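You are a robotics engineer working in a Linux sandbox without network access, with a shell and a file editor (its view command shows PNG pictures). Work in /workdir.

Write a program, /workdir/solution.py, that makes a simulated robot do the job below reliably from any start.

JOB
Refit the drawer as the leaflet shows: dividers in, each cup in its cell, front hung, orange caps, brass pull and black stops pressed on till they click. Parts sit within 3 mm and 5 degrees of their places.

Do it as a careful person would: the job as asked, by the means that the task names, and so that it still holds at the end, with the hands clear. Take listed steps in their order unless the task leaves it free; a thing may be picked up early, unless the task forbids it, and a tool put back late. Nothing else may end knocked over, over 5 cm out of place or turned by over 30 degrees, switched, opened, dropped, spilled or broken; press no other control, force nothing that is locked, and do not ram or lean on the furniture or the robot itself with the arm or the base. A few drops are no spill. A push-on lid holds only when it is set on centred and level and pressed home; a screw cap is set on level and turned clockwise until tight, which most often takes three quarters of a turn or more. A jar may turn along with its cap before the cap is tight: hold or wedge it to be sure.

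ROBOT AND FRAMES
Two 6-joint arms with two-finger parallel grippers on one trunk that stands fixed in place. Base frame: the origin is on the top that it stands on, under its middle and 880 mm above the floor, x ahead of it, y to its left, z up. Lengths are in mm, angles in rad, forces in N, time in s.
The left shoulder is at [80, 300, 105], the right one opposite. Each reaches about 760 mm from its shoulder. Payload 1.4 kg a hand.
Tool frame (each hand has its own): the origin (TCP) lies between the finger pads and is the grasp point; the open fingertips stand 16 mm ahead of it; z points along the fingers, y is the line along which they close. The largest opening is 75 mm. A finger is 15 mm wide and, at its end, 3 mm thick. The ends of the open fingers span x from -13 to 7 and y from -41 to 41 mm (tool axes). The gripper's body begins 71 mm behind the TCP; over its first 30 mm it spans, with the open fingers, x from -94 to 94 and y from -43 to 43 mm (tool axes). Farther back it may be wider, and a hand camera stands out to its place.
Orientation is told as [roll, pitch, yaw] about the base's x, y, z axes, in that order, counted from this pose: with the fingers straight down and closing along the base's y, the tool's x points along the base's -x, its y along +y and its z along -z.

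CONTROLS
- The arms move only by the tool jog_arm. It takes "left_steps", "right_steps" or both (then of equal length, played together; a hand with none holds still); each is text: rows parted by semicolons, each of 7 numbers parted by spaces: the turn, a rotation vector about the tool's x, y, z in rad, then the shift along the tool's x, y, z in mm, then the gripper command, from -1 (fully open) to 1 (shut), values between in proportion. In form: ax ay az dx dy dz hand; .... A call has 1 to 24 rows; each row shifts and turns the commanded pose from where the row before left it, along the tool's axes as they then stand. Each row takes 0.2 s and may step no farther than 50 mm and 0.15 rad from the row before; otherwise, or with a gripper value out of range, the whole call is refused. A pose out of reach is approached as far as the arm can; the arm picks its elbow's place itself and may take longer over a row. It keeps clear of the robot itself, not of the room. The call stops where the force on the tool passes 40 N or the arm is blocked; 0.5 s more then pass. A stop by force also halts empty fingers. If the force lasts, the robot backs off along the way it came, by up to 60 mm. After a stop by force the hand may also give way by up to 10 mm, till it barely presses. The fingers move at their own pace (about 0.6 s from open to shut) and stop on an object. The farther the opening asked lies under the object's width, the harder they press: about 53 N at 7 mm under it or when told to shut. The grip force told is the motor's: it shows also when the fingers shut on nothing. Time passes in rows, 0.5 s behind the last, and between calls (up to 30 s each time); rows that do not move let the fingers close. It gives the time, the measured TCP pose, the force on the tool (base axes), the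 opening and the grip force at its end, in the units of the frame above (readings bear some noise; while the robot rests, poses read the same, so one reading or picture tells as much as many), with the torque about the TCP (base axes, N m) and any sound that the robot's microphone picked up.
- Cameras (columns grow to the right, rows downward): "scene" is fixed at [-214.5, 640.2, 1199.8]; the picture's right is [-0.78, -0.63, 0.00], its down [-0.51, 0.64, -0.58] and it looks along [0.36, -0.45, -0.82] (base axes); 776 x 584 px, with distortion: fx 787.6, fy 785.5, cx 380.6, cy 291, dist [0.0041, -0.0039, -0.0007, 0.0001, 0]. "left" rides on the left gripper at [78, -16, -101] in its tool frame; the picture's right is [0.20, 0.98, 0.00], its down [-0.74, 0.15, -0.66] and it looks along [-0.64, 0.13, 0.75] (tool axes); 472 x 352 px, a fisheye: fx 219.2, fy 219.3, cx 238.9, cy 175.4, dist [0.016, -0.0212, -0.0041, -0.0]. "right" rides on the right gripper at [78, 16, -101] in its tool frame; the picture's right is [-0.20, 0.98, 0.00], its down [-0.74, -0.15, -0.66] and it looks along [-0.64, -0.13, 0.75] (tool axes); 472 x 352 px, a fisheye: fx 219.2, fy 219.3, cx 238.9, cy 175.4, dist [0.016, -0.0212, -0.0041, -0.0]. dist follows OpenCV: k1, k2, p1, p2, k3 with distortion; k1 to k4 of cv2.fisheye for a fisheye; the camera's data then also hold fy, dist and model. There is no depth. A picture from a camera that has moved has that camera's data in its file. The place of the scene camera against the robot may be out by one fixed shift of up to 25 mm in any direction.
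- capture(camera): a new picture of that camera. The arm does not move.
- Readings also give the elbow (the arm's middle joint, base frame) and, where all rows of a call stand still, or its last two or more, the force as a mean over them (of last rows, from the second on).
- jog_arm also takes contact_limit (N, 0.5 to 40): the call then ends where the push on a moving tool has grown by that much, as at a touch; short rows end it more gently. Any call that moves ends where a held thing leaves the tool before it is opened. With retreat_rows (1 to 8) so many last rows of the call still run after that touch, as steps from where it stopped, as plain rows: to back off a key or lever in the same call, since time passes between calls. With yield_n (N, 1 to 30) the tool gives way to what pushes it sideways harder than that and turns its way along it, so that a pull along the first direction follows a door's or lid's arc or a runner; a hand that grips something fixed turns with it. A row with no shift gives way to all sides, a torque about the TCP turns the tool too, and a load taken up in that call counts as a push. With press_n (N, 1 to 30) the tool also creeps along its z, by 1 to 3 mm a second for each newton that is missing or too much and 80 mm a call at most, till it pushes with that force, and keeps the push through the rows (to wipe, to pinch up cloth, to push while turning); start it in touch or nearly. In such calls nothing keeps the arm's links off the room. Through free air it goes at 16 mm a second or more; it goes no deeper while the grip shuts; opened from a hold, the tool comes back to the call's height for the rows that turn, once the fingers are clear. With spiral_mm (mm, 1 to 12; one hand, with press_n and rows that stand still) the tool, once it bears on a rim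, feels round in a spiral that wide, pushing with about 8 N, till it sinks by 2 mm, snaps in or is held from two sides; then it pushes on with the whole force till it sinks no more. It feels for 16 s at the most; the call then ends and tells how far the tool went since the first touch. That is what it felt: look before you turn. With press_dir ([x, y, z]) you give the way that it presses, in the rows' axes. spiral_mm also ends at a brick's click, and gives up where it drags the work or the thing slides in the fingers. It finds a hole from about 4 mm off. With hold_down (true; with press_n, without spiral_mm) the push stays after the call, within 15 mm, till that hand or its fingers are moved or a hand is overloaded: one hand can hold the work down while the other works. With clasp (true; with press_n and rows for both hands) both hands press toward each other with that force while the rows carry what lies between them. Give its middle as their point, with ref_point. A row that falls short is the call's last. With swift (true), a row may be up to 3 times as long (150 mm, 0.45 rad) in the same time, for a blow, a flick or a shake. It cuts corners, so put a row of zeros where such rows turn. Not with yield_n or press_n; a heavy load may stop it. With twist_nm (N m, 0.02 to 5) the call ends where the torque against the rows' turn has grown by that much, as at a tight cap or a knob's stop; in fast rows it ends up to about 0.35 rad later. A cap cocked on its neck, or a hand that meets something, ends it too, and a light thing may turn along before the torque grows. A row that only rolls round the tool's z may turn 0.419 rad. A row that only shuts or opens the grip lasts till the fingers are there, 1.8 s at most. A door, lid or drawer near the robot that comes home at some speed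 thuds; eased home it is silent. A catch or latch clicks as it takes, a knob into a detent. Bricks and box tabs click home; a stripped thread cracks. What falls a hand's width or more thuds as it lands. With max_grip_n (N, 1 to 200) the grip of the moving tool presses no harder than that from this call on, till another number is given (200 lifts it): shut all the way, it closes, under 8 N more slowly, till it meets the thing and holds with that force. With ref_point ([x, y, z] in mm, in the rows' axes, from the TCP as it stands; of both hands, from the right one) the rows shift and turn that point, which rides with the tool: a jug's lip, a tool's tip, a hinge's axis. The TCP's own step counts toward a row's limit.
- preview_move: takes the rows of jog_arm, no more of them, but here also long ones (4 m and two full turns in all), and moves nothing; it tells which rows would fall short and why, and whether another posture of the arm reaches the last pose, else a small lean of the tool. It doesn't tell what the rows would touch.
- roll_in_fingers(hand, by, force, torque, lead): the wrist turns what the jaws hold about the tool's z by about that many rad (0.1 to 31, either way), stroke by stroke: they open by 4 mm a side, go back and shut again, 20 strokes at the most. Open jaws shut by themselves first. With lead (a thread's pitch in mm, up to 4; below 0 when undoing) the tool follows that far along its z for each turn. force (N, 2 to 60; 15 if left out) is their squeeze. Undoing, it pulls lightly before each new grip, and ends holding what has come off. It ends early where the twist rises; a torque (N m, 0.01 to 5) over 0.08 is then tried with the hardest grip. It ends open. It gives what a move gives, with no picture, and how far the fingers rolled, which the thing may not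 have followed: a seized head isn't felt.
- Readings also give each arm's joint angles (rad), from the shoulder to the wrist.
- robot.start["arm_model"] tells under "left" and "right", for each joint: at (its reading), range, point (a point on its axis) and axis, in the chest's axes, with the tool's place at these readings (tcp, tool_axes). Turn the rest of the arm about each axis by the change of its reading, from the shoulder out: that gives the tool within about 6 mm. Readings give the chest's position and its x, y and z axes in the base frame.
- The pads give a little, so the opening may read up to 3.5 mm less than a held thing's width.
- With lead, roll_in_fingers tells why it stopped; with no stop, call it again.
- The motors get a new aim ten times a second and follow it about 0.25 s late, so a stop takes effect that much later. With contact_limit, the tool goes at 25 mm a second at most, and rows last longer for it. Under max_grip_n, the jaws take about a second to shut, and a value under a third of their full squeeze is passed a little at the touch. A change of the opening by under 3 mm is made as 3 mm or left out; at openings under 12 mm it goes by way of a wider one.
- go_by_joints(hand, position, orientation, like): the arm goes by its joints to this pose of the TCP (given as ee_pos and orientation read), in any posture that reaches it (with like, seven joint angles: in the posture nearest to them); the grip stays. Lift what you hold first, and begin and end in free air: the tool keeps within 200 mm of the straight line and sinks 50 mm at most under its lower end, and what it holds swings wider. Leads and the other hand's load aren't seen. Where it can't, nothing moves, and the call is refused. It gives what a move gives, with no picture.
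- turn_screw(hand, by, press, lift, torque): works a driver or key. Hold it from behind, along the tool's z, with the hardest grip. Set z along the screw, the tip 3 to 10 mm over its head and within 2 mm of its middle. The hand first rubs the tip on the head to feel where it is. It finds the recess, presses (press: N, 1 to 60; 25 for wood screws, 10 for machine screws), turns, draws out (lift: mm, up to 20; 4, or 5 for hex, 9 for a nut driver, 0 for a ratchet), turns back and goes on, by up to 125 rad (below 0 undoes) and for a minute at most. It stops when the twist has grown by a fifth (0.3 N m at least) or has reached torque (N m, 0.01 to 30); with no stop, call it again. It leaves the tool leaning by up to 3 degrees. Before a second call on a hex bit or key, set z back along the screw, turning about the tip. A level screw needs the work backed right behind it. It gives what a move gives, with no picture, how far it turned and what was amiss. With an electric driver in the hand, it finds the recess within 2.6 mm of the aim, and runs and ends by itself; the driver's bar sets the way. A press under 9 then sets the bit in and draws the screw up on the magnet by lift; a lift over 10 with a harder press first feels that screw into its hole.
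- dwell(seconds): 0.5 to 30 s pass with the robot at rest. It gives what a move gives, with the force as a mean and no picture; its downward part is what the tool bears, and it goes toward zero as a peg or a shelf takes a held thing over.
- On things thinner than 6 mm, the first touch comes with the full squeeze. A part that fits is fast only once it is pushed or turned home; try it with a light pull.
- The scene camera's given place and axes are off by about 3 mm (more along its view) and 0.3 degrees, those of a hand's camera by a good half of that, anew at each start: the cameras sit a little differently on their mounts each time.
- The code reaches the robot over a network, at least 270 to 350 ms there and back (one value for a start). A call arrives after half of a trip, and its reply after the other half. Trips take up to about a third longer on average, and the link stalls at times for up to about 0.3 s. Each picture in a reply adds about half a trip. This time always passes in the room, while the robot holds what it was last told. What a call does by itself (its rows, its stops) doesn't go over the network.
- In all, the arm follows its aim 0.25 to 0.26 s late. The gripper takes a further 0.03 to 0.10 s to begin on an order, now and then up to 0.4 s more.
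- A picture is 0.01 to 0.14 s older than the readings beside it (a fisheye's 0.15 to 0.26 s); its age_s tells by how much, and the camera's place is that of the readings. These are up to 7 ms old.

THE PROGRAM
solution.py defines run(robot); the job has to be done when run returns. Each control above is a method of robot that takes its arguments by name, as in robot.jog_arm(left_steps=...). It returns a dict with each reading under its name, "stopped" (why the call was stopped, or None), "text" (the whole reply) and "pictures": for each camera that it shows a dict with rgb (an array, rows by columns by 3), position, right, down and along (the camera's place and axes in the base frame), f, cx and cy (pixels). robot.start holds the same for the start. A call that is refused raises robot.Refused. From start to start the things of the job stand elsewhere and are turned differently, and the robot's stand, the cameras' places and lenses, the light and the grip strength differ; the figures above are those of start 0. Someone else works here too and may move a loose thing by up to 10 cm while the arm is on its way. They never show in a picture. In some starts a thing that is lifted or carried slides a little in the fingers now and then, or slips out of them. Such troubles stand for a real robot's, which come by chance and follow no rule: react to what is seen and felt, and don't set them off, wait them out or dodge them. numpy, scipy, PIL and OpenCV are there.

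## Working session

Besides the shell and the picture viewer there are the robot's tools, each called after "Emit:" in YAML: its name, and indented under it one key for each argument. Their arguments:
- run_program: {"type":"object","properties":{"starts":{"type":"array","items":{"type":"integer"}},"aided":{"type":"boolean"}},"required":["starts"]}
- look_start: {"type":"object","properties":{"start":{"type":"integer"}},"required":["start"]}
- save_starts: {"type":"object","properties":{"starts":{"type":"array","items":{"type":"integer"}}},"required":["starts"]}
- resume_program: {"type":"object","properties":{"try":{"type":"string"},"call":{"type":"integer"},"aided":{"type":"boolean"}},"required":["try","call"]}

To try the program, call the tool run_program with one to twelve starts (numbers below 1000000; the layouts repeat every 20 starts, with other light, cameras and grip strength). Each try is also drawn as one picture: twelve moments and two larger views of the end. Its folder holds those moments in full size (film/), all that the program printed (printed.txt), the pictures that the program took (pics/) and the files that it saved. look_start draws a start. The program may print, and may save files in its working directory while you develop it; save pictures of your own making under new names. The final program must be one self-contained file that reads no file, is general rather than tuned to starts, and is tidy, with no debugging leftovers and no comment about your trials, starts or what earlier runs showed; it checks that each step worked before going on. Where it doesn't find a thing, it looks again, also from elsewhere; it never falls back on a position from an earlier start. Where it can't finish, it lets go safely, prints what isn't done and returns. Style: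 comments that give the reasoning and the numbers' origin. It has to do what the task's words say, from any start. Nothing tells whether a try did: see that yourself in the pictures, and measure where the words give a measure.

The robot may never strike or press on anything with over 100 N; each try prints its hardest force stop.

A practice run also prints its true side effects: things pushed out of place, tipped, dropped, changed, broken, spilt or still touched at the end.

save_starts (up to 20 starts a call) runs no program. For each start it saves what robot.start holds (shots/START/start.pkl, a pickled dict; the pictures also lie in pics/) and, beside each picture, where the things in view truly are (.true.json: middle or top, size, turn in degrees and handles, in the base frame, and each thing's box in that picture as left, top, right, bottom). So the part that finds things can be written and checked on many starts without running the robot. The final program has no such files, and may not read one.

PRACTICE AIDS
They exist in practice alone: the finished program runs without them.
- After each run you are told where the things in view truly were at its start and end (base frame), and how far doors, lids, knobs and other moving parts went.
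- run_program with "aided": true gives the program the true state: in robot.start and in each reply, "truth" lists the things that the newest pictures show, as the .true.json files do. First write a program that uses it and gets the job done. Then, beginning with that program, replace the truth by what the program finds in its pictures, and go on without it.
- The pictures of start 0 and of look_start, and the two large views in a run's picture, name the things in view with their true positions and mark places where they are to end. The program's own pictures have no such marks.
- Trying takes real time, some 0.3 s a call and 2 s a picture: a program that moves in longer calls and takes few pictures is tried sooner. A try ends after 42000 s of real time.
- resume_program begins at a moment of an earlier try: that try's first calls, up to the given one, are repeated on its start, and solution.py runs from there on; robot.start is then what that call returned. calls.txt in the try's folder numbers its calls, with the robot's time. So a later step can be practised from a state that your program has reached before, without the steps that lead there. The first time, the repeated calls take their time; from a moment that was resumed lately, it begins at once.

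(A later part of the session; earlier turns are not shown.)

```bash
cd /workdir && wc -l src/*.py && cat src/e_bench.py
```

```text
   196 src/a_geometry.py
   316 src/b_kit.py
   215 src/c_vision.py
   396 src/d_arm.py
   372 src/e_bench.py
   453 src/f_skills.py
   132 src/g_job.py
  2080 total

# ---------------------------------------------------------------- looking and planning

LIMIT_MARGIN = 0.07     # rad kept from the joints' limits, for the commands that run ahead
TRANSIT_ROOM = 14       # mm kept from everything on fast moves
GOOD_VIEW, FAIR_VIEW = 0.33, 0.26   # shares of the edges found; a wrong pose gets up to about 0.2
PART_SURE, PART_SEEN = 0.42, 0.24   # the same for a part


def resting_doubt(part, shift, lengthwise=0.5):
    """A part that stands on something can hardly tilt or change its height. Only a long one's
    short ends tell its place along its length, so the doubt that way has its own factor.
    A round one's turn is left as it is."""
    shifts = shift * np.where(part.size[:2] > 100, lengthwise, 1)
    turn = shift / part.size.max() if len(part.turns) <= 2 else 0.001
    return spread_of((*shifts, 0.4), (0.004, 0.004, turn), upright(0, 0, 0, yaw_of(part.pose))[:3, :3])


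def exposure(paths, poses):
    """The length of paths on which a part is carried, each step weighted by the harm if it fell:
    from high up, off the board, or into or close to the drawer, where a hand has little room."""
    places = poses[..., :3, 3]
    steps = np.maximum(norm(np.diff(places, axis=-2), axis=-1), np.abs(np.diff(paths, axis=-2)).max(-1) * 250)
    x, y, z = np.moveaxis(places[..., 1:, :], -1, 0)
    inside = np.max([np.minimum(x + 122, 175 - np.abs(y)), np.minimum(x - 124, 200 - np.abs(y)),
                     np.abs(y) - 430, x - 210], 0)
    return (steps * (np.clip(1 + inside / 30, 0, 1) + z / 300)).sum(-1)


class Bench:
    """What is known of the kit and both arms, and how to look and move among it."""

    def __init__(self, robot, parts):
        self.arms = self.left, self.right = Arm(robot, "left"), Arm(robot, "right")
        self.drawer, self.board, self.leaflet = make_drawer(), make_board(), make_leaflet()
        self.fixed = [self.drawer, self.board, self.leaflet]
        self.parts = parts

    def other(self, arm):
        return self.right if arm is self.left else self.left

    def present(self):
        """The things whose places are known."""
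        return self.fixed + [part for part in self.parts if part.found]

    def obstacles(self, arm, but=()):
        """The solids around an arm, not counting its own hand."""
        things = self.present() + self.other(arm).bodies()
        return solids_of([thing for thing in things if thing not in but])

    def screens(self, arm, part):
        """What may hide a part's edges from an arm's camera, the part itself included."""
        return np.concatenate([self.obstacles(arm, but=[part]), part.solids()])

    def no_go(self, arm):
        """The obstacles, and the 100 mm round each part that someone may have shifted."""
        solids = [self.obstacles(arm, but=[arm.load])]
        for part in self.parts:
            if part.found and part.movable and not part.placed and part is not arm.load:
                zone, (x, y, z) = Thing("zone"), part.pose[:3, 3]
                zone.block((x - 130, x + 130), (y - 130, y + 130), (0, z + part.size[2]), spacing=300)
                solids.append(zone.solids())
        return np.concatenate(solids)

    # -- pictures

    def look(self, arm):
        """Take a picture, and correct the arm's model by where the known things are in it."""
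        rgb = arm.snap()
        spread = arm.camera_spread()
        view = View(arm.lens, arm.camera(), arm.mask, rgb)
        fit, pose, information = self.locate(arm, view, spread)
        if fit < GOOD_VIEW:
            # Try from other poses that the doubt allows; this is how the kit is first found.
            start, tries = view.pose, 60 if spread[0, 0] > 10 ** 2 else 6
            for step in RNG.multivariate_normal(np.zeros(6), spread, tries):
                view.pose = motion(step, start[:3, 3]) @ start
                fit, pose, information = max((fit, pose, information),
                                             self.locate(arm, view, spread), key=lambda f: f[0])
                if fit >= GOOD_VIEW:
                    break
        view.located = fit >= FAIR_VIEW
        if view.located:
            arm.learn(pose, information)
        view.pose, view.arm = pose if view.located else arm.camera(), arm
        return view

    def locate(self, arm, view, spread):
        """The camera's pose that fits the picture best, searched near the view's present one."""
        landmarks = self.fixed + [part for part in self.parts if part.known]
        solids, pose = self.obstacles(arm), view.pose
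        # One search reaches about 8 mm and 0.04 rad; after a long step, search again.
        scale = np.minimum(1, np.array([8, 8, 8, 0.04, 0.04, 0.04]) / np.sqrt(np.diag(spread)))
        spread = spread * np.outer(scale, scale)
        for _ in range(1 if scale.min() == 1 else 2):
            sights = [(view, view.visible_edges(landmarks, solids))]
            step, information, matched, total = register(sights, view.pose[:3, 3], spread)
            view.pose = inv(motion(step, view.pose[:3, 3])) @ view.pose
        view.pose, pose = pose, view.pose
        return matched.sum() / (total.sum() + 10), pose, information     # a few edges fit anywhere

    def measure(self, part, views, spread):
        """Fit a part's pose to the views; spread is the doubt about it. Gives how well it fits."""
        sights = [(view, view.visible_edges([part], self.screens(view.arm, part))) for view in views]
        edges = np.concatenate([np.zeros((0, 2, 3))] + [edges for _, edges in sights])
        step, _, matched, total = register(sights, part.pose[:3, 3], spread)
        self.put(part, motion(step, part.pose[:3, 3]) @ part.pose)
        # Of the edges that aren't there, less than a quarter seem to be found.
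        filled = self.filled(part, views)
        part.evidence = matched.sum() * filled - total.sum() / 4
        # Long edges fit a wrong part, place or way round too; ends, notches and brackets don't.
        across = np.abs(unit(edges[:, 1] - edges[:, 0]) @ part.pose[:3, part.size.argmax()]) < 0.9
        shares = matched.sum() / (total.sum() + 0.5), matched[across].sum() / (total[across].sum() + 1)
        return np.mean(shares) * filled

    def filled(self, part, views):
        """The share of a coloured part's outline that shows its hue rather than the wood's.
        Among dividers and other cups, a cup's plain edges alone fit in wrong poses too."""
        own = [True]
        for view in views if len(part.dyed) else ():
            colours = view.colours(carry(part.pose, part.dyed), self.obstacles(view.arm, but=[part]))
            misses = norm((colours[:, None] - [part.colour * LIT, COLOURS["birch"]])[..., :2], axis=2)
            own += list(misses[:, 0] < misses[:, 1])
        return np.mean(own)

    def put(self, part, pose):
        part.pose = pose
        for arm in self.arms:
            if arm.load is part:
                arm.in_hand = inv(arm.hand.pose) @ pose

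    def search(self, part, views, spread, tries=16):
        """Measure from several first guesses and keep the best, since one edge looks like the next."""
        start, fits = part.pose, []
        sizes, axes = np.linalg.eigh(spread[:3, :3])
        sideways = np.pad((1.5 * np.sqrt(sizes) * axes).T[1:], ((0, 0), (0, 3)))
        for step in [np.zeros(6), *sideways, *-sideways, *RNG.multivariate_normal(np.zeros(6), spread, tries)]:
            part.pose = motion(step, start[:3, 3]) @ start
            self.measure(part, views, spread / 4)
            fit = self.measure(part, views, spread / 16)
            away = gap(start, part.pose)
            fits.append((fit - away @ inv(spread) @ away / 300, fit, part.pose, part.evidence))
        _, fit, pose, part.evidence = max(fits, key=lambda one: one[0])
        self.put(part, pose)
        return fit

    def vacant(self, part):
        """Whether a part may be where it is thought: on something, and in nothing else that is known."""
        others = [thing for thing in self.present() if thing is not part]
        foot = carry(part.pose, part.foot + part.size * (0, 0, 0.5))
        foot[:, 2] = carry(part.pose, part.skin)[:, 2].min()
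        if room(foot, solids_of(others)).max() > max(part.stands) + 2:
            return False
        others = [thing for thing in others if thing is not part.holders]
        edges = carry(raised(part.pose, 4), np.linspace(part.lines[:, 0], part.lines[:, 1], 5))
        skins = np.vstack([carry(thing.pose, thing.skin) for thing in others])
        return (room(carry(part.pose, part.patches), solids_of(others)).min() > 3
                and room(edges, solids_of(others)).min() > -2.5 and room(skins, part.solids()).min() > -6)

    def either_way(self, part, pose, views, tries):
        """Fit a standing part near pose. Which way round it stands is told by the evidence,
        not by the share of edges found: the wrong way round, those that don't fit may be hidden."""
        ways = []
        for stance in part.stances + part.falls * part.fell:
            part.pose = pose @ stance
            if not self.vacant(part):
                continue
            if tries:
                fit = self.search(part, views, resting_doubt(part, 4, 3), tries)
            else:
                self.measure(part, views, resting_doubt(part, 4, 3))
                fit = self.measure(part, views, resting_doubt(part, 1, 3))
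            ways.append((part.evidence, fit, part.pose))
        _, fit, part.pose = max(ways, key=lambda way: way[0], default=(0, 0, pose))
        return fit

    def hunches(self, part, views, ground, count):
        """Where such a part may stand at this height: by the outline of its top, its colour, then
        all its edges. Gives for each place its merit, the edges' fit, the pose and the views of it."""
        top = part.lines[(part.lines[..., 2] > part.lines[..., 2].max() - 1.5).all(1)]
        yaws = np.arange(0, np.pi, 3 * CELL / part.size.max()) if len(part.turns) <= 2 else [0]
        places = matches(edge_map(views, ground + top[..., 2].mean()), top, yaws, count)
        solids, last, hunches = solids_of(self.present()), part.pose, []
        colours = np.array([part.colour] + [part.colour * LIT] * part.fell)
        # What has slipped out of the fingers is likeliest right under its last place.
        for x, y, yaw, score in places + [(*last[:2, 3], yaw_of(last), places[0][3])]:
            pose = upright(x, y, ground, yaw)
            patches = carry(pose, part.patches)
            near = [view for view in views if view.detail(patches).mean() > 0.15]
            strangeness = norm((colour_at(patches, near, solids) - colours) / COLOUR_SCATTER, axis=1).min()
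            fit = strangeness < 3.5 and self.either_way(part, pose, near, 0)
            if fit:
                hunches.append((fit + score / 2 - strangeness / 50, fit, pose, near))
        part.pose = last
        return hunches

    def detect(self, twins, views, grounds):
        """Find parts of one kind that stand at one of these heights, the plainest first."""
        count = 20 + 8 * len(twins)
        hunches = [hunch for ground in grounds for hunch in self.hunches(twins[0], views, ground, count)]
        for part in twins:
            solids, finds = solids_of(self.present()), [(-np.inf, part.pose)]
            hunches = [hunch for hunch in hunches if room(carry(hunch[2], part.patches), solids).min() > 3]
            for merit, rough, pose, near in sorted(hunches, key=lambda hunch: -hunch[0])[:5]:
                fit = self.either_way(part, pose, near, 6)
                if fit > part.least_fit and self.vacant(part):
                    finds.append((merit - rough + fit, part.pose))
            part.pose = max(finds, key=lambda find: find[0])[1]
            part.found = part.known = len(finds) > 1

    def postures(self, arm, tools, works=()):
        """Those of the tool poses that an arm can take in free air, and its angles there.

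        The other hand is to have room at its tool poses in works.
        """
        angles, other = arm.solve(tools), self.other(arm)
        usable = np.flatnonzero(arm.margin(angles) > LIMIT_MARGIN)
        usable = usable[arm.elbow_room(angles[usable]) > 10]
        skins = carry(tools[usable], arm.hand.skin)
        clear = room(skins, self.no_go(arm)).min(1) > TRANSIT_ROOM + 6
        for work in [other.hand.pose, *works]:
            solids = solids_of([other.hand, other.forearm]) @ other.hand.pose @ inv(work)
            clear &= room(skins, solids).min(1) > 50
        return tools[usable[clear]], angles[usable[clear]]

    def look_from(self, arm, choices, works=()):
        """Look from the first of these postures that there is a way to."""
        other = self.other(arm)
        for angles in choices[:12]:
            path = self.route(arm, angles)
            if path is not None and len(works):
                # The other hand is to have 15 mm to spare, for its commands run ahead of it.
                nearer = frame(15 * unit(arm.tool(angles)[:3, 3] - works[0, :3, 3]))
                work = other.solve(nearer @ works, other.angles)
                if not arm.can_follow(path, other, work[other.margin(work) > 0]):
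                    continue
            if path is not None:
                self.travel(arm, path)
                return self.look(arm)
        raise Setback("the %s arm finds no place to look from" % arm.side)

    def view_of(self, arm, part, spread, views=(), works=()):
        """Look at a part from where that adds most to the views of it."""
        count, centre = 3000, carry(part.pose, part.size[None] * (0, 0, 0.5))[0]
        for farthest in (320, 320, 350, 400):
            tools = hand_pose((0, 0, 0), RNG.uniform(-np.pi, np.pi, count), RNG.uniform(-0.3, 0.7, count))
            # The part is to appear beside or below the fingers.
            spots = unit(RNG.uniform((-1.1, -0.7, 1), (1.1, 0.4, 1), (count, 3)))
            spots *= RNG.uniform(130, farthest, (count, 1))
            tools[:, :3, 3] = centre - carry(tools @ arm.seat(), spots[:, None])[:, 0]
            # Each arm stays on its own side, so that they never cross.
            tools, angles = self.postures(arm, tools[(tools[:, 1, 3] - centre[1]) * arm.sign > -60], works)
            if len(tools) >= 15:
                break
            count *= 2
        solids = {one: self.screens(one, part) for one in self.arms}

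        def told(view, owner):
            slopes, _, weight = view.slopes(view.visible_edges([part], solids[owner]), part.pose[:3, 3])
            return slopes.T @ (slopes * weight[:, None])

        known, costs = inv(spread) + sum(told(view, view.arm) for view in views), []
        for tool, way in zip(tools, norm(angles - arm.angles, axis=1)):
            doubt = np.diag(inv(known + told(View(arm.lens, tool @ arm.seat(), arm.mask), arm)))
            error = np.sqrt(doubt[:3].sum() + doubt[3:].sum() * (part.size.max() / 3) ** 2)
            costs.append(error * (1 + 0.15 * way))
        return self.look_from(arm, angles[np.argsort(costs)], works)

    def scout(self, arm, spots, views):
        """Look down on the spots that the views have shown least, from above all parts."""
        count = 2500
        points = RNG.uniform((-190, -30, 145), (200, 420, 190), (count, 3)) * (1, arm.sign, 1)
        tools, angles = self.postures(arm, hand_pose(points, RNG.uniform(-np.pi, np.pi, count),
                                                     RNG.uniform(-0.3, 0.4, count)))
        solids, rim = solids_of(self.fixed), self.drawer.lines.mean(1)[::4]
        shown = np.reshape([view.detail(spots) * view.shows(spots, solids) for view in views], (-1, len(spots)))
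        eyes, gains = np.reshape([view.pose[:3, 3] for view in views], (-1, 3)), []
        for tool, way in zip(tools, norm(angles - arm.angles, axis=1)):
            view = View(arm.lens, tool @ arm.seat(), arm.mask)
            # A second picture from nearly the same place tells little.
            seen = (0.4 + 4 * np.exp(-norm(eyes - view.pose[:3, 3], axis=1) / 50)) @ shown
            gain = np.sqrt(seen + view.detail(spots) * view.shows(spots, solids)) - np.sqrt(seen)
            # Without the drawer in it, a picture cannot be located.
            gains.append(gain.sum() * min(view.shows(rim, solids).sum() / 30, 1) ** 2 / (1 + 0.1 * way))
        return self.look_from(arm, angles[np.argsort(gains)[::-1]])

    # -- routes

    def route(self, arm, goal):
        """A path of angles to goal that keeps hand and load clear, or None.

        It is the straight one, bent by two sine waves per joint, which a random search adapts.
        """
        skin, solids, start = arm.skin(), self.no_go(arm), arm.angles
        span = norm(goal - start)
        # It is checked about every 15 mm of the fastest point's way, so that no corner is cut.
        sweep = carry(arm.tool(np.linspace(start, goal, 8)), skin)
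        way = norm(np.diff(sweep, axis=0), axis=2).max(1).sum()
        shares = np.linspace(0, 1, int(way / 15) + 10)[:, None]
        waves = np.sin(np.pi * shares * (1, 2))
        direct = start + shares * (goal - start)
        low = np.minimum(arm.limits[0] + LIMIT_MARGIN, np.minimum(start, goal))
        high = np.maximum(arm.limits[1] - LIMIT_MARGIN, np.maximum(start, goal))

        def spare(tools, paths, points):
            return np.stack([room(carry(tools, points), solids).min(-1) - TRANSIT_ROOM,
                             arm.elbow_room(paths) / 2], -1)

        # Where an end is tight, the path may be as tight near that end.
        ends = np.minimum(spare(arm.tool(direct[[0, -1]]), direct[[0, -1]], skin) - 1, 0)
        fade = np.clip(1 - shares * span / 0.5, 0, 1)
        allowed = np.minimum(ends[0] * fade, ends[1] * fade[::-1])
        bends, scatter = np.zeros((1, 2, 6)), np.array([0.25, 0.2, 0.2, 0.25, 0.2, 0.45])
        # With a load, a safe way is first sought in quick rounds, each with an eighth of the points.
        quick = 24 if arm.load else 0
        for number, shrink in enumerate(np.geomspace(1, 0.15, quick + 9)):
            paths = np.clip(direct + waves @ bends, low, high)
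            tools = arm.tool(paths)
            short = np.maximum(allowed - spare(tools, paths, skin[number % 8::8] if number < quick else skin), 0)
            costs = short.mean((1, 2)) + 0.2 * norm(bends, axis=(1, 2))
            if arm.load:
                costs += short.max((1, 2)) / 4 + exposure(paths, tools @ arm.in_hand) / 200
            order = np.argsort(costs)
            if number >= quick and short[order[0]].max() < 1:
                break
            best = bends[order[:4]]
            noise = RNG.normal(size=(32, 2, 6)) * shrink * scatter * [[1], [0.5]]
            bends = np.concatenate([best, best[RNG.integers(len(best), size=32)] + noise])
        path, short = paths[order[0], 1:], short[order[0]]
        return path if short[:, 0].max() < TRANSIT_ROOM / 3 and arm.can_follow(path) else None

    def travel(self, arm, path):
        if path is None:
            raise Setback("the %s arm finds no clear way" % arm.side)
        if not arm.synced:
            arm.sync()
        arm.follow(path, arm.load.speed if arm.load else FAST, settle=1)

    def go(self, arm, angles):
        if norm(angles - arm.angles) > 0.03:
            self.travel(arm, self.route(arm, angles))

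    def headroom(self, arm, tool, least):
        """How far above a tool pose fast moves may begin or end, as far as the arm reaches."""
        heights = least + np.arange(0, 130, 10)
        tools = frame(np.outer(heights, (0, 0, 1))) @ tool
        usable = np.logical_and.accumulate(arm.margin(arm.solve(tools)) > LIMIT_MARGIN)
        clear = room(carry(tools, arm.skin()), self.obstacles(arm, but=[arm.load])).min(1)
        return heights[np.argmax(usable * np.clip(clear, 0, TRANSIT_ROOM))]

    def descend(self, arm, tool):
        """Go to a tool pose; where it is tight there, from straight above."""
        height = self.headroom(arm, tool, 0)
        self.go(arm, arm.solve(raised(tool, height)))
        if height:
            arm.slide(tool, 50, settle=1)

    def rise(self, arm, least):
        arm.lift(self.headroom(arm, arm.tool(), least))

    def send_home(self, arm):
        """Bring a hand home, if it is empty and there is a way."""
        if not arm.load and norm(arm.home - arm.angles) > 0.1:
            path = self.route(arm, arm.home)
            if path is not None:
                self.travel(arm, path)

    def make_way(self):
        """Bring the empty hands home. One may be able to leave only after the other."""
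        for arm in self.arms * 2:
            self.send_home(arm)
```

View /workdir/v/a.png

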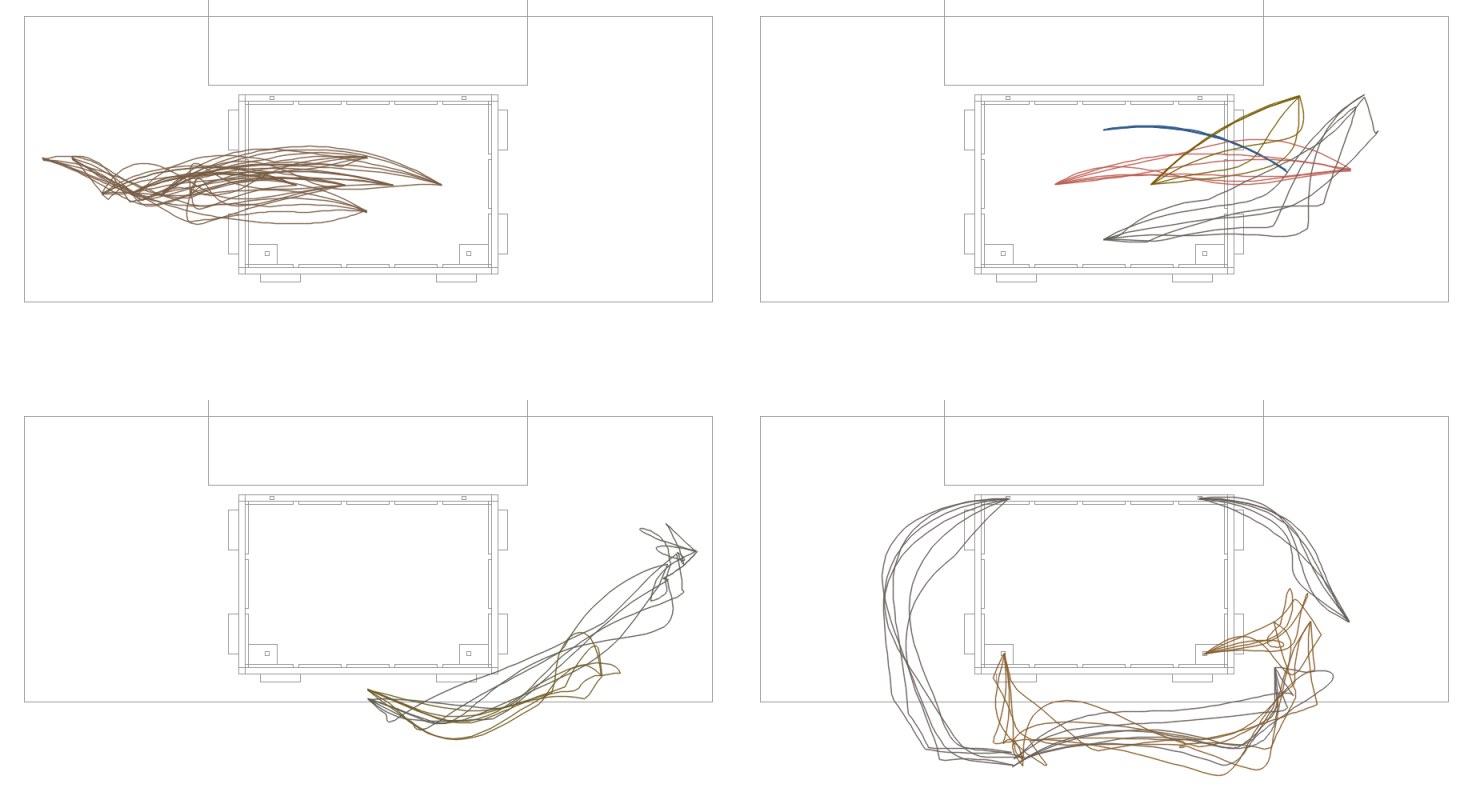

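```bash
cd /workdir && cat src/f_skills.py
```

```text
# ---------------------------------------------------------------- handling

TIPS = 16               # mm that the fingertips stand ahead of the tool's origin
HARDEST_PUSH = 36       # N as read; at 40 the robot stops by itself
ATTEMPTS = 12           # at each step of the job
RELAY_COST = 4          # what a second grip counts, against the strains of a single one


def held_doubt(arm, slide=2.0, turn=0.03):
    """A held part can slide and turn only in the plane of the pads; it turns about their middle."""
    hand, lever = arm.hand.pose, np.eye(6)
    lever[:3, 3:] = np.cross(np.eye(3), arm.load.pose[:3, 3] - carry(hand, np.array([[0, 0, 6.0]]))).T
    return lever @ spread_of((slide, 0.8, slide), (0.008, turn, 0.006), hand[:3, :3]) @ lever.T


def sideways_doubt(arm):
    """One camera cannot tell how far off a small part is, so that stays as it was when taken."""
    ray = unit(arm.load.pose[:3, 3] - arm.camera()[:3, 3])
    spread = spread_of([1.5] * 3, [0.003] * 3)
    spread[:3, :3] -= (1.5 ** 2 - 0.1 ** 2) * np.outer(ray, ray)
    return spread


def offset(part, pose):
    """How far the part's marks are from where pose would put them."""
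    return carry(part.pose, part.marks) - carry(pose, part.marks)


class Fitter(Bench):

    # -- choosing an arm and a grip

    def strains(self, arm, part, hands, low, high, pressing=False):
        """For each pair of poses of a part and each hand on it (pose, opening): a cost of working
        between the two, which grows near a joint's limit and near things, or is endless."""
        poses, openings = (np.array(column) for column in zip(*hands))
        tools = (np.stack([low, high])[:, :, None] @ poses).reshape(2, -1, 4, 4)
        angles, openings = arm.solve(tools), np.tile(openings, len(low))
        margin, other = arm.margin(angles).min(0), self.other(arm)
        solids = self.obstacles(arm, but=[part, part.holders, other.hand, other.forearm])
        solids[solids[..., 2] < -0.99, 3] = -1e4    # the hand comes from above, so it gets under nothing
        costs = np.full(len(openings), np.inf)
        for opening in set(openings):
            usable = np.flatnonzero((openings == opening) & (margin > LIMIT_MARGIN))
            # The place of the fingers' ends is known best; the rest of the hand needs more room.
            skin = arm.shape(opening).skin
            rooms = room(carry(tools[0, usable], skin), solids)
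            clear = np.stack([rooms[:, skin[:, 2] > -30].min(1), rooms[:, skin[:, 2] <= -30].min(1) / 4])
            tight = np.maximum(10 - arm.elbow_room(angles[:, usable]).min(0), 0)
            # Far out, the arm is soft and its errors grow, and it is too weak to press things home.
            far = np.maximum(norm(tools[0, usable, :2, 3] - arm.pedestal.pose[:2, 3], axis=1) - 400, 0)
            # Beyond the drawer's other side it is in the other arm's way.
            across = np.maximum(-tools[0, usable, 1, 3] * arm.sign - 130, 0)
            cost = (0.02 / (margin[usable] - 0.05) + tight / 20 + far / (6 if pressing else 120)
                    + across / 10 + (1.5 / np.maximum(clear, 0.3)).sum(0))
            costs[usable] = np.where(clear.min(0) > 0.3, cost, np.inf)
        return costs.reshape(len(low), -1)

    def snags(self, arm, part, grip):
        """A further cost of taking a part with a grip: the camera must see it from there, and
        close to the arm's own base the robot has the last word."""
        tool = part.pose @ grip.taking
        eye = (raised(tool, 20) @ arm.seat())[:3, 3]
        unseen = hidden(carry(part.pose, part.patches) - (0, 0, 7), eye, self.obstacles(arm, but=[part]))
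        cost = 10 * (unseen.mean() > 0.5)
        if arm.elbow_room(arm.solve(tool)) > 15:
            return cost
        if arm.asked_opening != grip.wide:
            arm.set_opening(grip.wide)      # the robot judges by the fingers as they stand
        # The commands run ahead of the hand, so the pose should be allowed some mm nearer too.
        inward = unit((arm.pedestal.pose[:3, 3] - tool[:3, 3]) * (1, 1, 0))
        for spare, risk in ((16, 0), (12, 0.7), (8, 2), (4, 4), (0, 8)):
            if arm.can_take(frame(spare * inward) @ np.array([raised(tool, 35), tool])):
                return cost + risk
        return np.inf

    def resting_places(self, part, count):
        """Random free poses for a part: on its side of the board, or on the table ahead of the drawer."""
        around = self.fixed + [one for one in self.parts if one.found and not one.placed and one is not part]
        solids, rests = solids_of(around + [self.front] * self.front.placed), []
        foot = part.foot + 6 * np.sign(part.foot) - (0, 0, 1)
        for _ in range(int(part.size.max() / 12)):      # a long part fits in few places
            places = np.vstack([RNG.uniform((-147, 170, BOARD), (200, 430, BOARD), (2000, 3)),
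                                RNG.uniform((-230, -120, 0), (-180, 120, 0), (400, 3))])
            places[:, 1] *= np.sign(part.pose[1, 3])
            poses = frame(places, RNG.uniform(-np.pi, np.pi, (len(places), 1)) * (0, 0, 1))
            # It needs 6 mm more ground than the least, and 13 mm to everything else.
            poses = poses[room(carry(poses, foot), self.board.solids()).max(1) < 0]
            for points in (part.marks, part.skin[::3]):
                poses = poses[room(carry(poses, points) + (0, 0, 13), solids).min(1) > 12.9]
            rests += list(poses)
        return RNG.permutation(np.reshape(rests, (-1, 4, 4)))[:count]

    def choose_move(self, part, goal, direct):
        """The arm, grip and pose for a part's next move, and whether that pose is its goal.

        Where no single grip serves, or direct is false, the part is put down to be taken anew.
        """
        goals = part.alike(goal)

        def taking(arm, grips, poses):
            hands = [(grip.taking, grip.wide) for grip in grips]
            costs = self.strains(arm, part, hands, poses, raised(poses, part.lift)) + [grip.cost for grip in grips]
            return np.where(np.outer(poses[:, 2, 2] < 0.9, [grip.inside for grip in grips]), np.inf, costs)

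        def fitting(arm, grips):
            hands = [(grip.pose, grip.narrow) for grip in grips]
            return self.strains(arm, part, hands, goals, goals @ part.entry[0], bool(part.pokes))

        def first_allowed(moves, limit):
            for cost, arm, grip, pose, final in sorted(moves, key=lambda move: move[0])[:30]:
                stations = np.array([pose @ part.entry[0] if final else raised(pose, part.lift), raised(pose, -8)])
                if cost < limit and arm.can_take(stations @ grip.pose):
                    return arm, grip, pose, final

        takes = [(arm, [Grip(inv(arm.in_hand), arm.grip.width)], [0]) for arm in self.arms if arm.load is part]
        for arm in self.arms * (not takes):
            costs = taking(arm, part.grips, part.pose[None])[0]
            costs += [cost < np.inf and self.snags(arm, part, grip) for cost, grip in zip(costs, part.grips)]
            usable = np.argsort(costs)[:np.isfinite(costs).sum()]
            takes += [(arm, [part.grips[i] for i in usable], costs[usable])] * bool(len(usable))
        directs = [(cost, arm, grips[grip], goals[turn], True) for arm, grips, take in takes
                   for (turn, grip), cost in np.ndenumerate(take + fitting(arm, grips))]
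        move = first_allowed(directs * direct, RELAY_COST)
        if move:
            return move
        plain = sorted(part.grips, key=lambda grip: grip.cost)[:48]
        rests = self.resting_places(part, 12000 // len(plain))
        if part.pose[2, 2] < 0.5:
            fall = max(part.falls, key=lambda fall: np.abs(fall[2, :3]) @ np.abs(part.pose[2, :3]))
            rests = np.vstack([rests, rests[rests[:, 2, 3] == BOARD] @ fall])
        # Where it could be taken from there but not fitted, one more relay is reckoned with.
        onward = np.min([taking(arm, plain, rests) + np.minimum(fitting(arm, plain).min(0), 5 * RELAY_COST)
                         for arm in self.arms], (0, 2))
        # A long part is hard to swing round.
        onward += RELAY_COST + norm(gap(rests, goal)[:, 3:], axis=1) * part.size.max() / 2000
        relays, rests, onward = [], part.alike(rests), np.repeat(onward, len(goals))
        for arm, grips, take in takes:
            hands = [(grip.pose, grip.wide) for grip in grips[:48 // len(goals)]]
            costs = self.strains(arm, part, hands, rests, raised(rests, part.lift)) + take[:len(hands)]
            relays += [(cost + onward[rest], arm, grips[grip], rests[rest], False)
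                       for (rest, grip), cost in np.ndenumerate(costs)]
        for moves in (relays + directs * direct, relays, directs):
            move = first_allowed(moves, np.inf)
            if move:
                return move
        part.found = any(arm.load is part for arm in self.arms)     # perhaps it was mistaken
        raise Setback("no grip on the %s can be reached" % part.name)

    # -- taking and letting go

    def pick(self, arm, part, grip):
        """Grip the part and lift it clear of its neighbours."""
        grip.cost += 1      # should this fail, another grip gets its turn
        # From so far above the grip, the tips clear the part's top by 6 mm.
        above = carry(part.pose, part.skin)[:, 2].max() - (part.pose @ grip.pose)[2, 3] + TIPS + 6
        arm.set_opening(grip.wide, max_grip_n=200)
        self.descend(arm, raised(part.pose @ grip.taking, above + 14))
        part.known = False
        for _ in range(3):
            expected = part.pose
            arm.approach([raised(expected @ grip.taking, above)])
            seen = self.search(part, [self.look(arm)], resting_doubt(part, 4)) > part.least_fit
            part.found = seen and np.abs(offset(part, expected)).max() < 6
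            if part.found or not seen:
                break
        if not part.found:
            raise Setback("the %s is not where it was" % part.name)
        tool, arm.grip, arm.work = part.pose @ grip.taking, grip, part
        arm.approach([raised(tool, above), tool], speed=24)
        arm.relax()
        if arm.hand.pose[2, 3] > tool[2, 3] + 6:
            raise Setback("the fingers do not come down over the %s" % part.name)
        arm.set_opening(0, max_grip_n=part.squeeze)
        if not arm.holds(part):
            part.found = False
            raise Setback("the fingers missed the %s" % part.name)
        # The pads have centred and squared it; only an offset in their plane is left.
        away = gap(np.eye(4), inv(tool) @ arm.tool()) * (1, 0, 1, 0, 1, 0)
        arm.load, arm.in_hand = part, inv(grip.pose @ frame(away[:3], away[3:]))
        grip.cost -= 1
        self.rise(arm, part.lift)

    def release(self, arm):
        """Let go without pressing, and lift the fingertips clear of the part."""
        part, arm.load = arm.load, None
        arm.relax()
        arm.set_opening(arm.grip.narrow, max_grip_n=200)
        self.rise(arm, part.lift)

    def set_down(self, arm, pose):
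        """Stand the held part on a free place."""
        part = arm.load
        self.descend(arm, raised(pose, part.lift) @ inv(arm.in_hand))
        arm.slide(raised(pose, 20) @ inv(arm.in_hand), 60)
        self.track(arm, [self.look(arm)])
        arm.approach([raised(pose, h) @ inv(arm.in_hand) for h in (8, -5)], free=False)
        self.release(arm)
        part.pose = motion(gap(pose, part.pose) * (1, 1, 0, 0, 0, 1), pose[:3, 3]) @ pose
        part.found = self.search(part, [self.look(arm)], resting_doubt(part, 4), 4) > part.least_fit

    def put_away(self, arm):
        """Get rid of the held part: on a free place if one can be reached, else on what is below."""
        part, hand = arm.load, [(inv(arm.in_hand), arm.grip.narrow)]
        rests = self.resting_places(part, 500)
        costs = self.strains(arm, part, hand, rests, raised(rests, part.lift))[:, 0]
        if np.isfinite(costs).any():
            return self.set_down(arm, rests[costs.argmin()])
        under = self.obstacles(arm, but=[part])
        drop = next(h for h in range(0, 500, 2) if room(carry(raised(part.pose, -h), part.skin), under).min() < 1)
        arm.slide(raised(arm.tool(), -drop - 2), SLOW, free=False)
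        self.release(arm)
        part.found = False

    # -- fitting

    def track(self, arm, views):
        """Measure how the held part lies in the hand; search farther if it may have slid."""
        part = arm.load
        if not arm.holds(part):
            raise Setback("the %s has left the fingers" % part.name)
        if part.small:
            # Its few edges would fit in many places, so it is not searched for, and it is
            # kept in the pads' middle.
            self.measure(part, views, sideways_doubt(arm))
            arm.learn_seat()
            middle = frame((0, -(arm.in_hand @ arm.grip.pose)[1, 3], 0))
            return self.put(part, arm.hand.pose @ middle @ arm.in_hand)
        fit = self.measure(part, views, held_doubt(arm))
        for slide, turn, tries in ((4, 0.06, 4), (8, 0.25, 26)):
            before, evidence = part.pose, part.evidence
            if fit < PART_SURE:
                better = self.search(part, views, held_doubt(arm, slide, turn), tries)
                # A wrong pose may fit a larger share of fewer edges, so a long jump needs evidence.
                if better > fit + 0.03 and part.evidence > evidence + norm(gap(before, part.pose)[:3]) / 6:
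                    fit = better
                else:
                    self.put(part, before)
                    part.evidence = evidence
        if fit > PART_SURE and len(views) > 1:
            arm.learn_seat()

    def watch(self, arm):
        self.track(arm, [self.look(one) for one in ([arm] if arm.load.small else self.arms)])

    def align(self, arm, pose):
        """Hold the part at pose, and learn from there how it lies in the hand."""
        for _ in range(4):
            arm.approach([pose @ inv(arm.in_hand)])
            self.watch(arm)
            if np.abs(offset(arm.load, pose) * (1, 1, 0.5)).max() < 1.6:
                return

    def stir(self, arm, pose):
        """Press lightly and move the held part round pose, first toward its lower side.

        Its friction keeps it some 4 mm behind the command.
        """
        part = arm.load
        shares = np.linspace(0, 1, 25)
        turns = np.arctan2(-part.pose[2, 1], -part.pose[2, 0]) + np.r_[0, shares * 4 * np.pi, 0]
        spiral = np.r_[0.8, 0.5 + shares / 2, 0] * [np.cos(turns), np.sin(turns), 0 * turns]
        poses = pose @ frame(spiral.T * (*part.sway, 0))
        arm.follow(arm.reach(poses @ inv(arm.in_hand)), SLOW, push=2.0, free=False)

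    def lower(self, arm, goal):
        """Take the held part in along its entry and on down. Gives False where it is held up."""
        part, entered = arm.load, goal @ arm.load.entry[-1]

        def height():
            return offset(part, goal)[:, 2].max()

        arm.approach(goal @ part.entry[1:] @ inv(arm.in_hand), free=False)
        if height() > part.gate - 4:
            arm.slide(entered @ inv(arm.in_hand), SLOW, push=3.0, free=False)
        # A part that catches at one end turns in the fingers, which only a picture tells.
        self.watch(arm)
        if part.pokes:
            # A push fit is not stirred, for its stud would lever it round in the fingers.
            too_low = part.gate - height()
            arm.slide(raised(goal, 2) @ inv(arm.in_hand), SLOW, push=8.0, free=False)
            on = np.abs(offset(part, goal)).max() < 4 or part.snapped
            if part.small and not on and abs(too_low) < 3.5 and height() > part.gate - 5:
                # It stands on the stud's top, whose height tells how far from the camera it is.
                ray = part.pose[:3, 3] - arm.camera()[:3, 3]
                self.put(part, frame(ray * too_low / ray[2]) @ part.pose)
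            return on
        if height() > part.gate - 3:
            self.stir(arm, entered)
            self.watch(arm)
            if height() > part.gate - 3:
                return False
        while height() > 2.5:
            before = height()
            arm.slide(raised(goal, max(before - 14, 0)) @ inv(arm.in_hand), SLOW, push=part.drag, free=False)
            if height() > max(before - 3, 6):
                self.stir(arm, raised(goal, height() - 3))
            if height() > before - 3:
                break
        return height() < 6     # nothing is left to catch on so low

    def press(self, part):
        """Push a part that sits on its stud home with the shut fingertips, harder until it snaps.

        In the grip it would slide from about 23 N on.
        """
        hands, pose = [(poke.pose, 0) for poke in part.pokes], part.pose
        pokes = [(cost + poke.cost, arm, poke) for arm in self.arms for poke, cost
                 in zip(part.pokes, self.strains(arm, part, hands, pose[None], raised(pose, 30)[None], True)[0])]
        _, arm, poke = min(pokes, key=lambda one: one[0])
        poke.cost += 0.5        # should this fail, another gets its turn
        tool, arm.work = pose @ poke.pose, part
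        arm.set_opening(0)
        self.descend(arm, raised(tool, 30))
        for _ in range(2):
            arm.approach([raised(tool, 10)])
            self.look(arm)
        arm.approach([raised(tool, 10), tool], free=False)
        angles = arm.reach([tool])
        for force in range(6, 62, 4):
            # The links bend by about 1 mm for each 4 N; deeper than that, the tips have slid off.
            slid = arm.tool()[2, 3] < tool[2, 3] - 7 - force / 4
            if part.snapped or slid or arm.force[2] > HARDEST_PUSH:
                break
            arm.follow(angles, 5, push=force, free=False)
        arm.relax()
        self.rise(arm, 30)

    def insert(self, arm, goal):
        """Bring the held part to its goal, while the other hand's camera watches."""
        part, helper = arm.load, self.other(arm)
        self.descend(arm, goal @ part.entry[0] @ inv(arm.in_hand))
        view = self.look(arm)
        self.track(arm, [view])
        if not part.small:
            helper.set_opening(0)
            works = np.array([goal @ part.entry[1], goal, raised(goal, part.lift)]) @ inv(arm.in_hand)
            self.view_of(helper, part, held_doubt(arm), [view], works)
        # Where the middle fails, four points round it are tried, farther out at each go.
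        angles = RNG.uniform(0, np.pi) + np.array([0, 0.5, 1, 1.5]) * np.pi
        ring = np.stack([np.cos(angles), np.sin(angles), 0 * angles], 1) * (1.3 + 0.7 * part.goes)
        for aim in [goal, goal, *frame(ring) @ goal]:
            self.align(arm, aim @ part.entry[1])
            if self.lower(arm, aim):
                return self.release(arm)
            arm.relax()
            arm.lift(max(part.entry[1, 2, 3] - offset(part, goal)[:, 2].mean(), 0) + 3)
        raise Setback("the %s does not go in" % part.name)

    def seated(self, part, goal):
        """Tell by the cameras whether a part that was let go sits in its place."""
        goals = part.alike(goal)
        goal, doubt = goals[norm(gap(goals, part.pose)[:, 3:], axis=1).argmin()], spread_of([2] * 3, [0.02] * 3)
        arms = sorted(self.arms, key=lambda arm: arm.work is not part)
        views = [self.look(arm) for arm in arms[:2 - part.small]]
        for arm in (None, *arms):
            if arm:
                views.append(self.view_of(arm, part, doubt, views))
            part.found = self.search(part, views, doubt, 2) > PART_SEEN
            errors = offset(part, goal)
            # Grooves, cells and studs let it come down so far only in its place.
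            down = errors[:, 2].mean() < (4.5 if part.pokes else 2.5)
            if part.snapped or (part.found and down and np.abs(errors).max() < 4.5):
                part.pose, part.found = goal, True
                return True
        return False

    def recover(self):
        """After a setback: tell what the hands still hold, and bring them up into free air."""
        for arm in self.arms:
            if arm.load and arm.load.snapped:
                self.release(arm)
            if arm.load and not arm.holds(arm.load):
                arm.load.found, arm.load.fell, arm.load = False, True, None
            if not arm.load and arm.asked_opening == 0 and arm.opening > 1:
                arm.set_opening(min(arm.opening + 9, 75), max_grip_n=200)
        for arm in [arm for arm in self.arms if not self.withdraw(arm)]:
            self.send_home(self.other(arm))     # it may be in the way
            self.withdraw(arm)

    def withdraw(self, arm):
        """Lift a hand that is low or was stopped. Gives False where it is stopped on the way."""
        try:
            if arm.hand.pose[2, 3] < 130 or not arm.synced:
                arm.lift(max(135 - arm.hand.pose[2, 3], 25))
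        except Setback as setback:
            self.note(setback)
            return False
        return True

    def advance(self, part, goal):
        """Bring a part one station nearer to its goal."""
        if part.placed:
            return
        held = any(arm.load for arm in self.arms)
        if not held and part.found and norm(part.pose[:3, 3] - goal[:3, 3]) < 10:
            if self.seated(part, goal):
                if part.pokes and not part.snapped:
                    self.make_way()
                    self.press(part)
                part.known = part.placed = part.snapped or not part.pokes
                return
        self.make_way()
        if not part.found:
            self.find(part)
        # A grip that has failed twice is given up.
        part.goes = part.goes + 1 if held else 0
        if part.goes > 2:
            return self.put_away(self.left if self.left.load else self.right)
        arm, grip, pose, final = self.choose_move(part, goal, part.goes < 2)
        if not held:
            self.pick(arm, part, grip)
        (self.insert if final else self.set_down)(arm, pose)

    def install(self, part, goal):
        """Bring a part to its goal. With a second grip and a press that takes three stations."""
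        for _ in range(6):
            self.advance(part, goal)
            if part.placed:
                return self.secure()
        raise Setback("the %s is not in its place" % part.name)

    def secure(self):
        """After a pop one of the push fits is loose, and it is the one that snaps when pressed again."""
        if not any(arm.popped for arm in self.arms):
            return
        self.left.popped = self.right.popped = False
        for part in self.parts:
            if part.placed and part.pokes:
                part.snapped, goal = False, part.pose
                if self.seated(part, goal):
                    self.make_way()
                    self.press(part)
                else:
                    part.placed = part.known = False
                    self.persist(self.install, part, goal)
                if part.snapped:
                    return

    def persist(self, step, *arguments):
        """Do a step. After a setback, get clear and take it up again."""
        for attempt in range(ATTEMPTS):
            try:
                if attempt:
                    self.recover()
                return step(*arguments)
            except TROUBLES as setback:
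                self.note(setback)
        raise Setback("one step failed %d times" % ATTEMPTS)

    def note(self, setback):
        print("Setback: %s." % setback)
```

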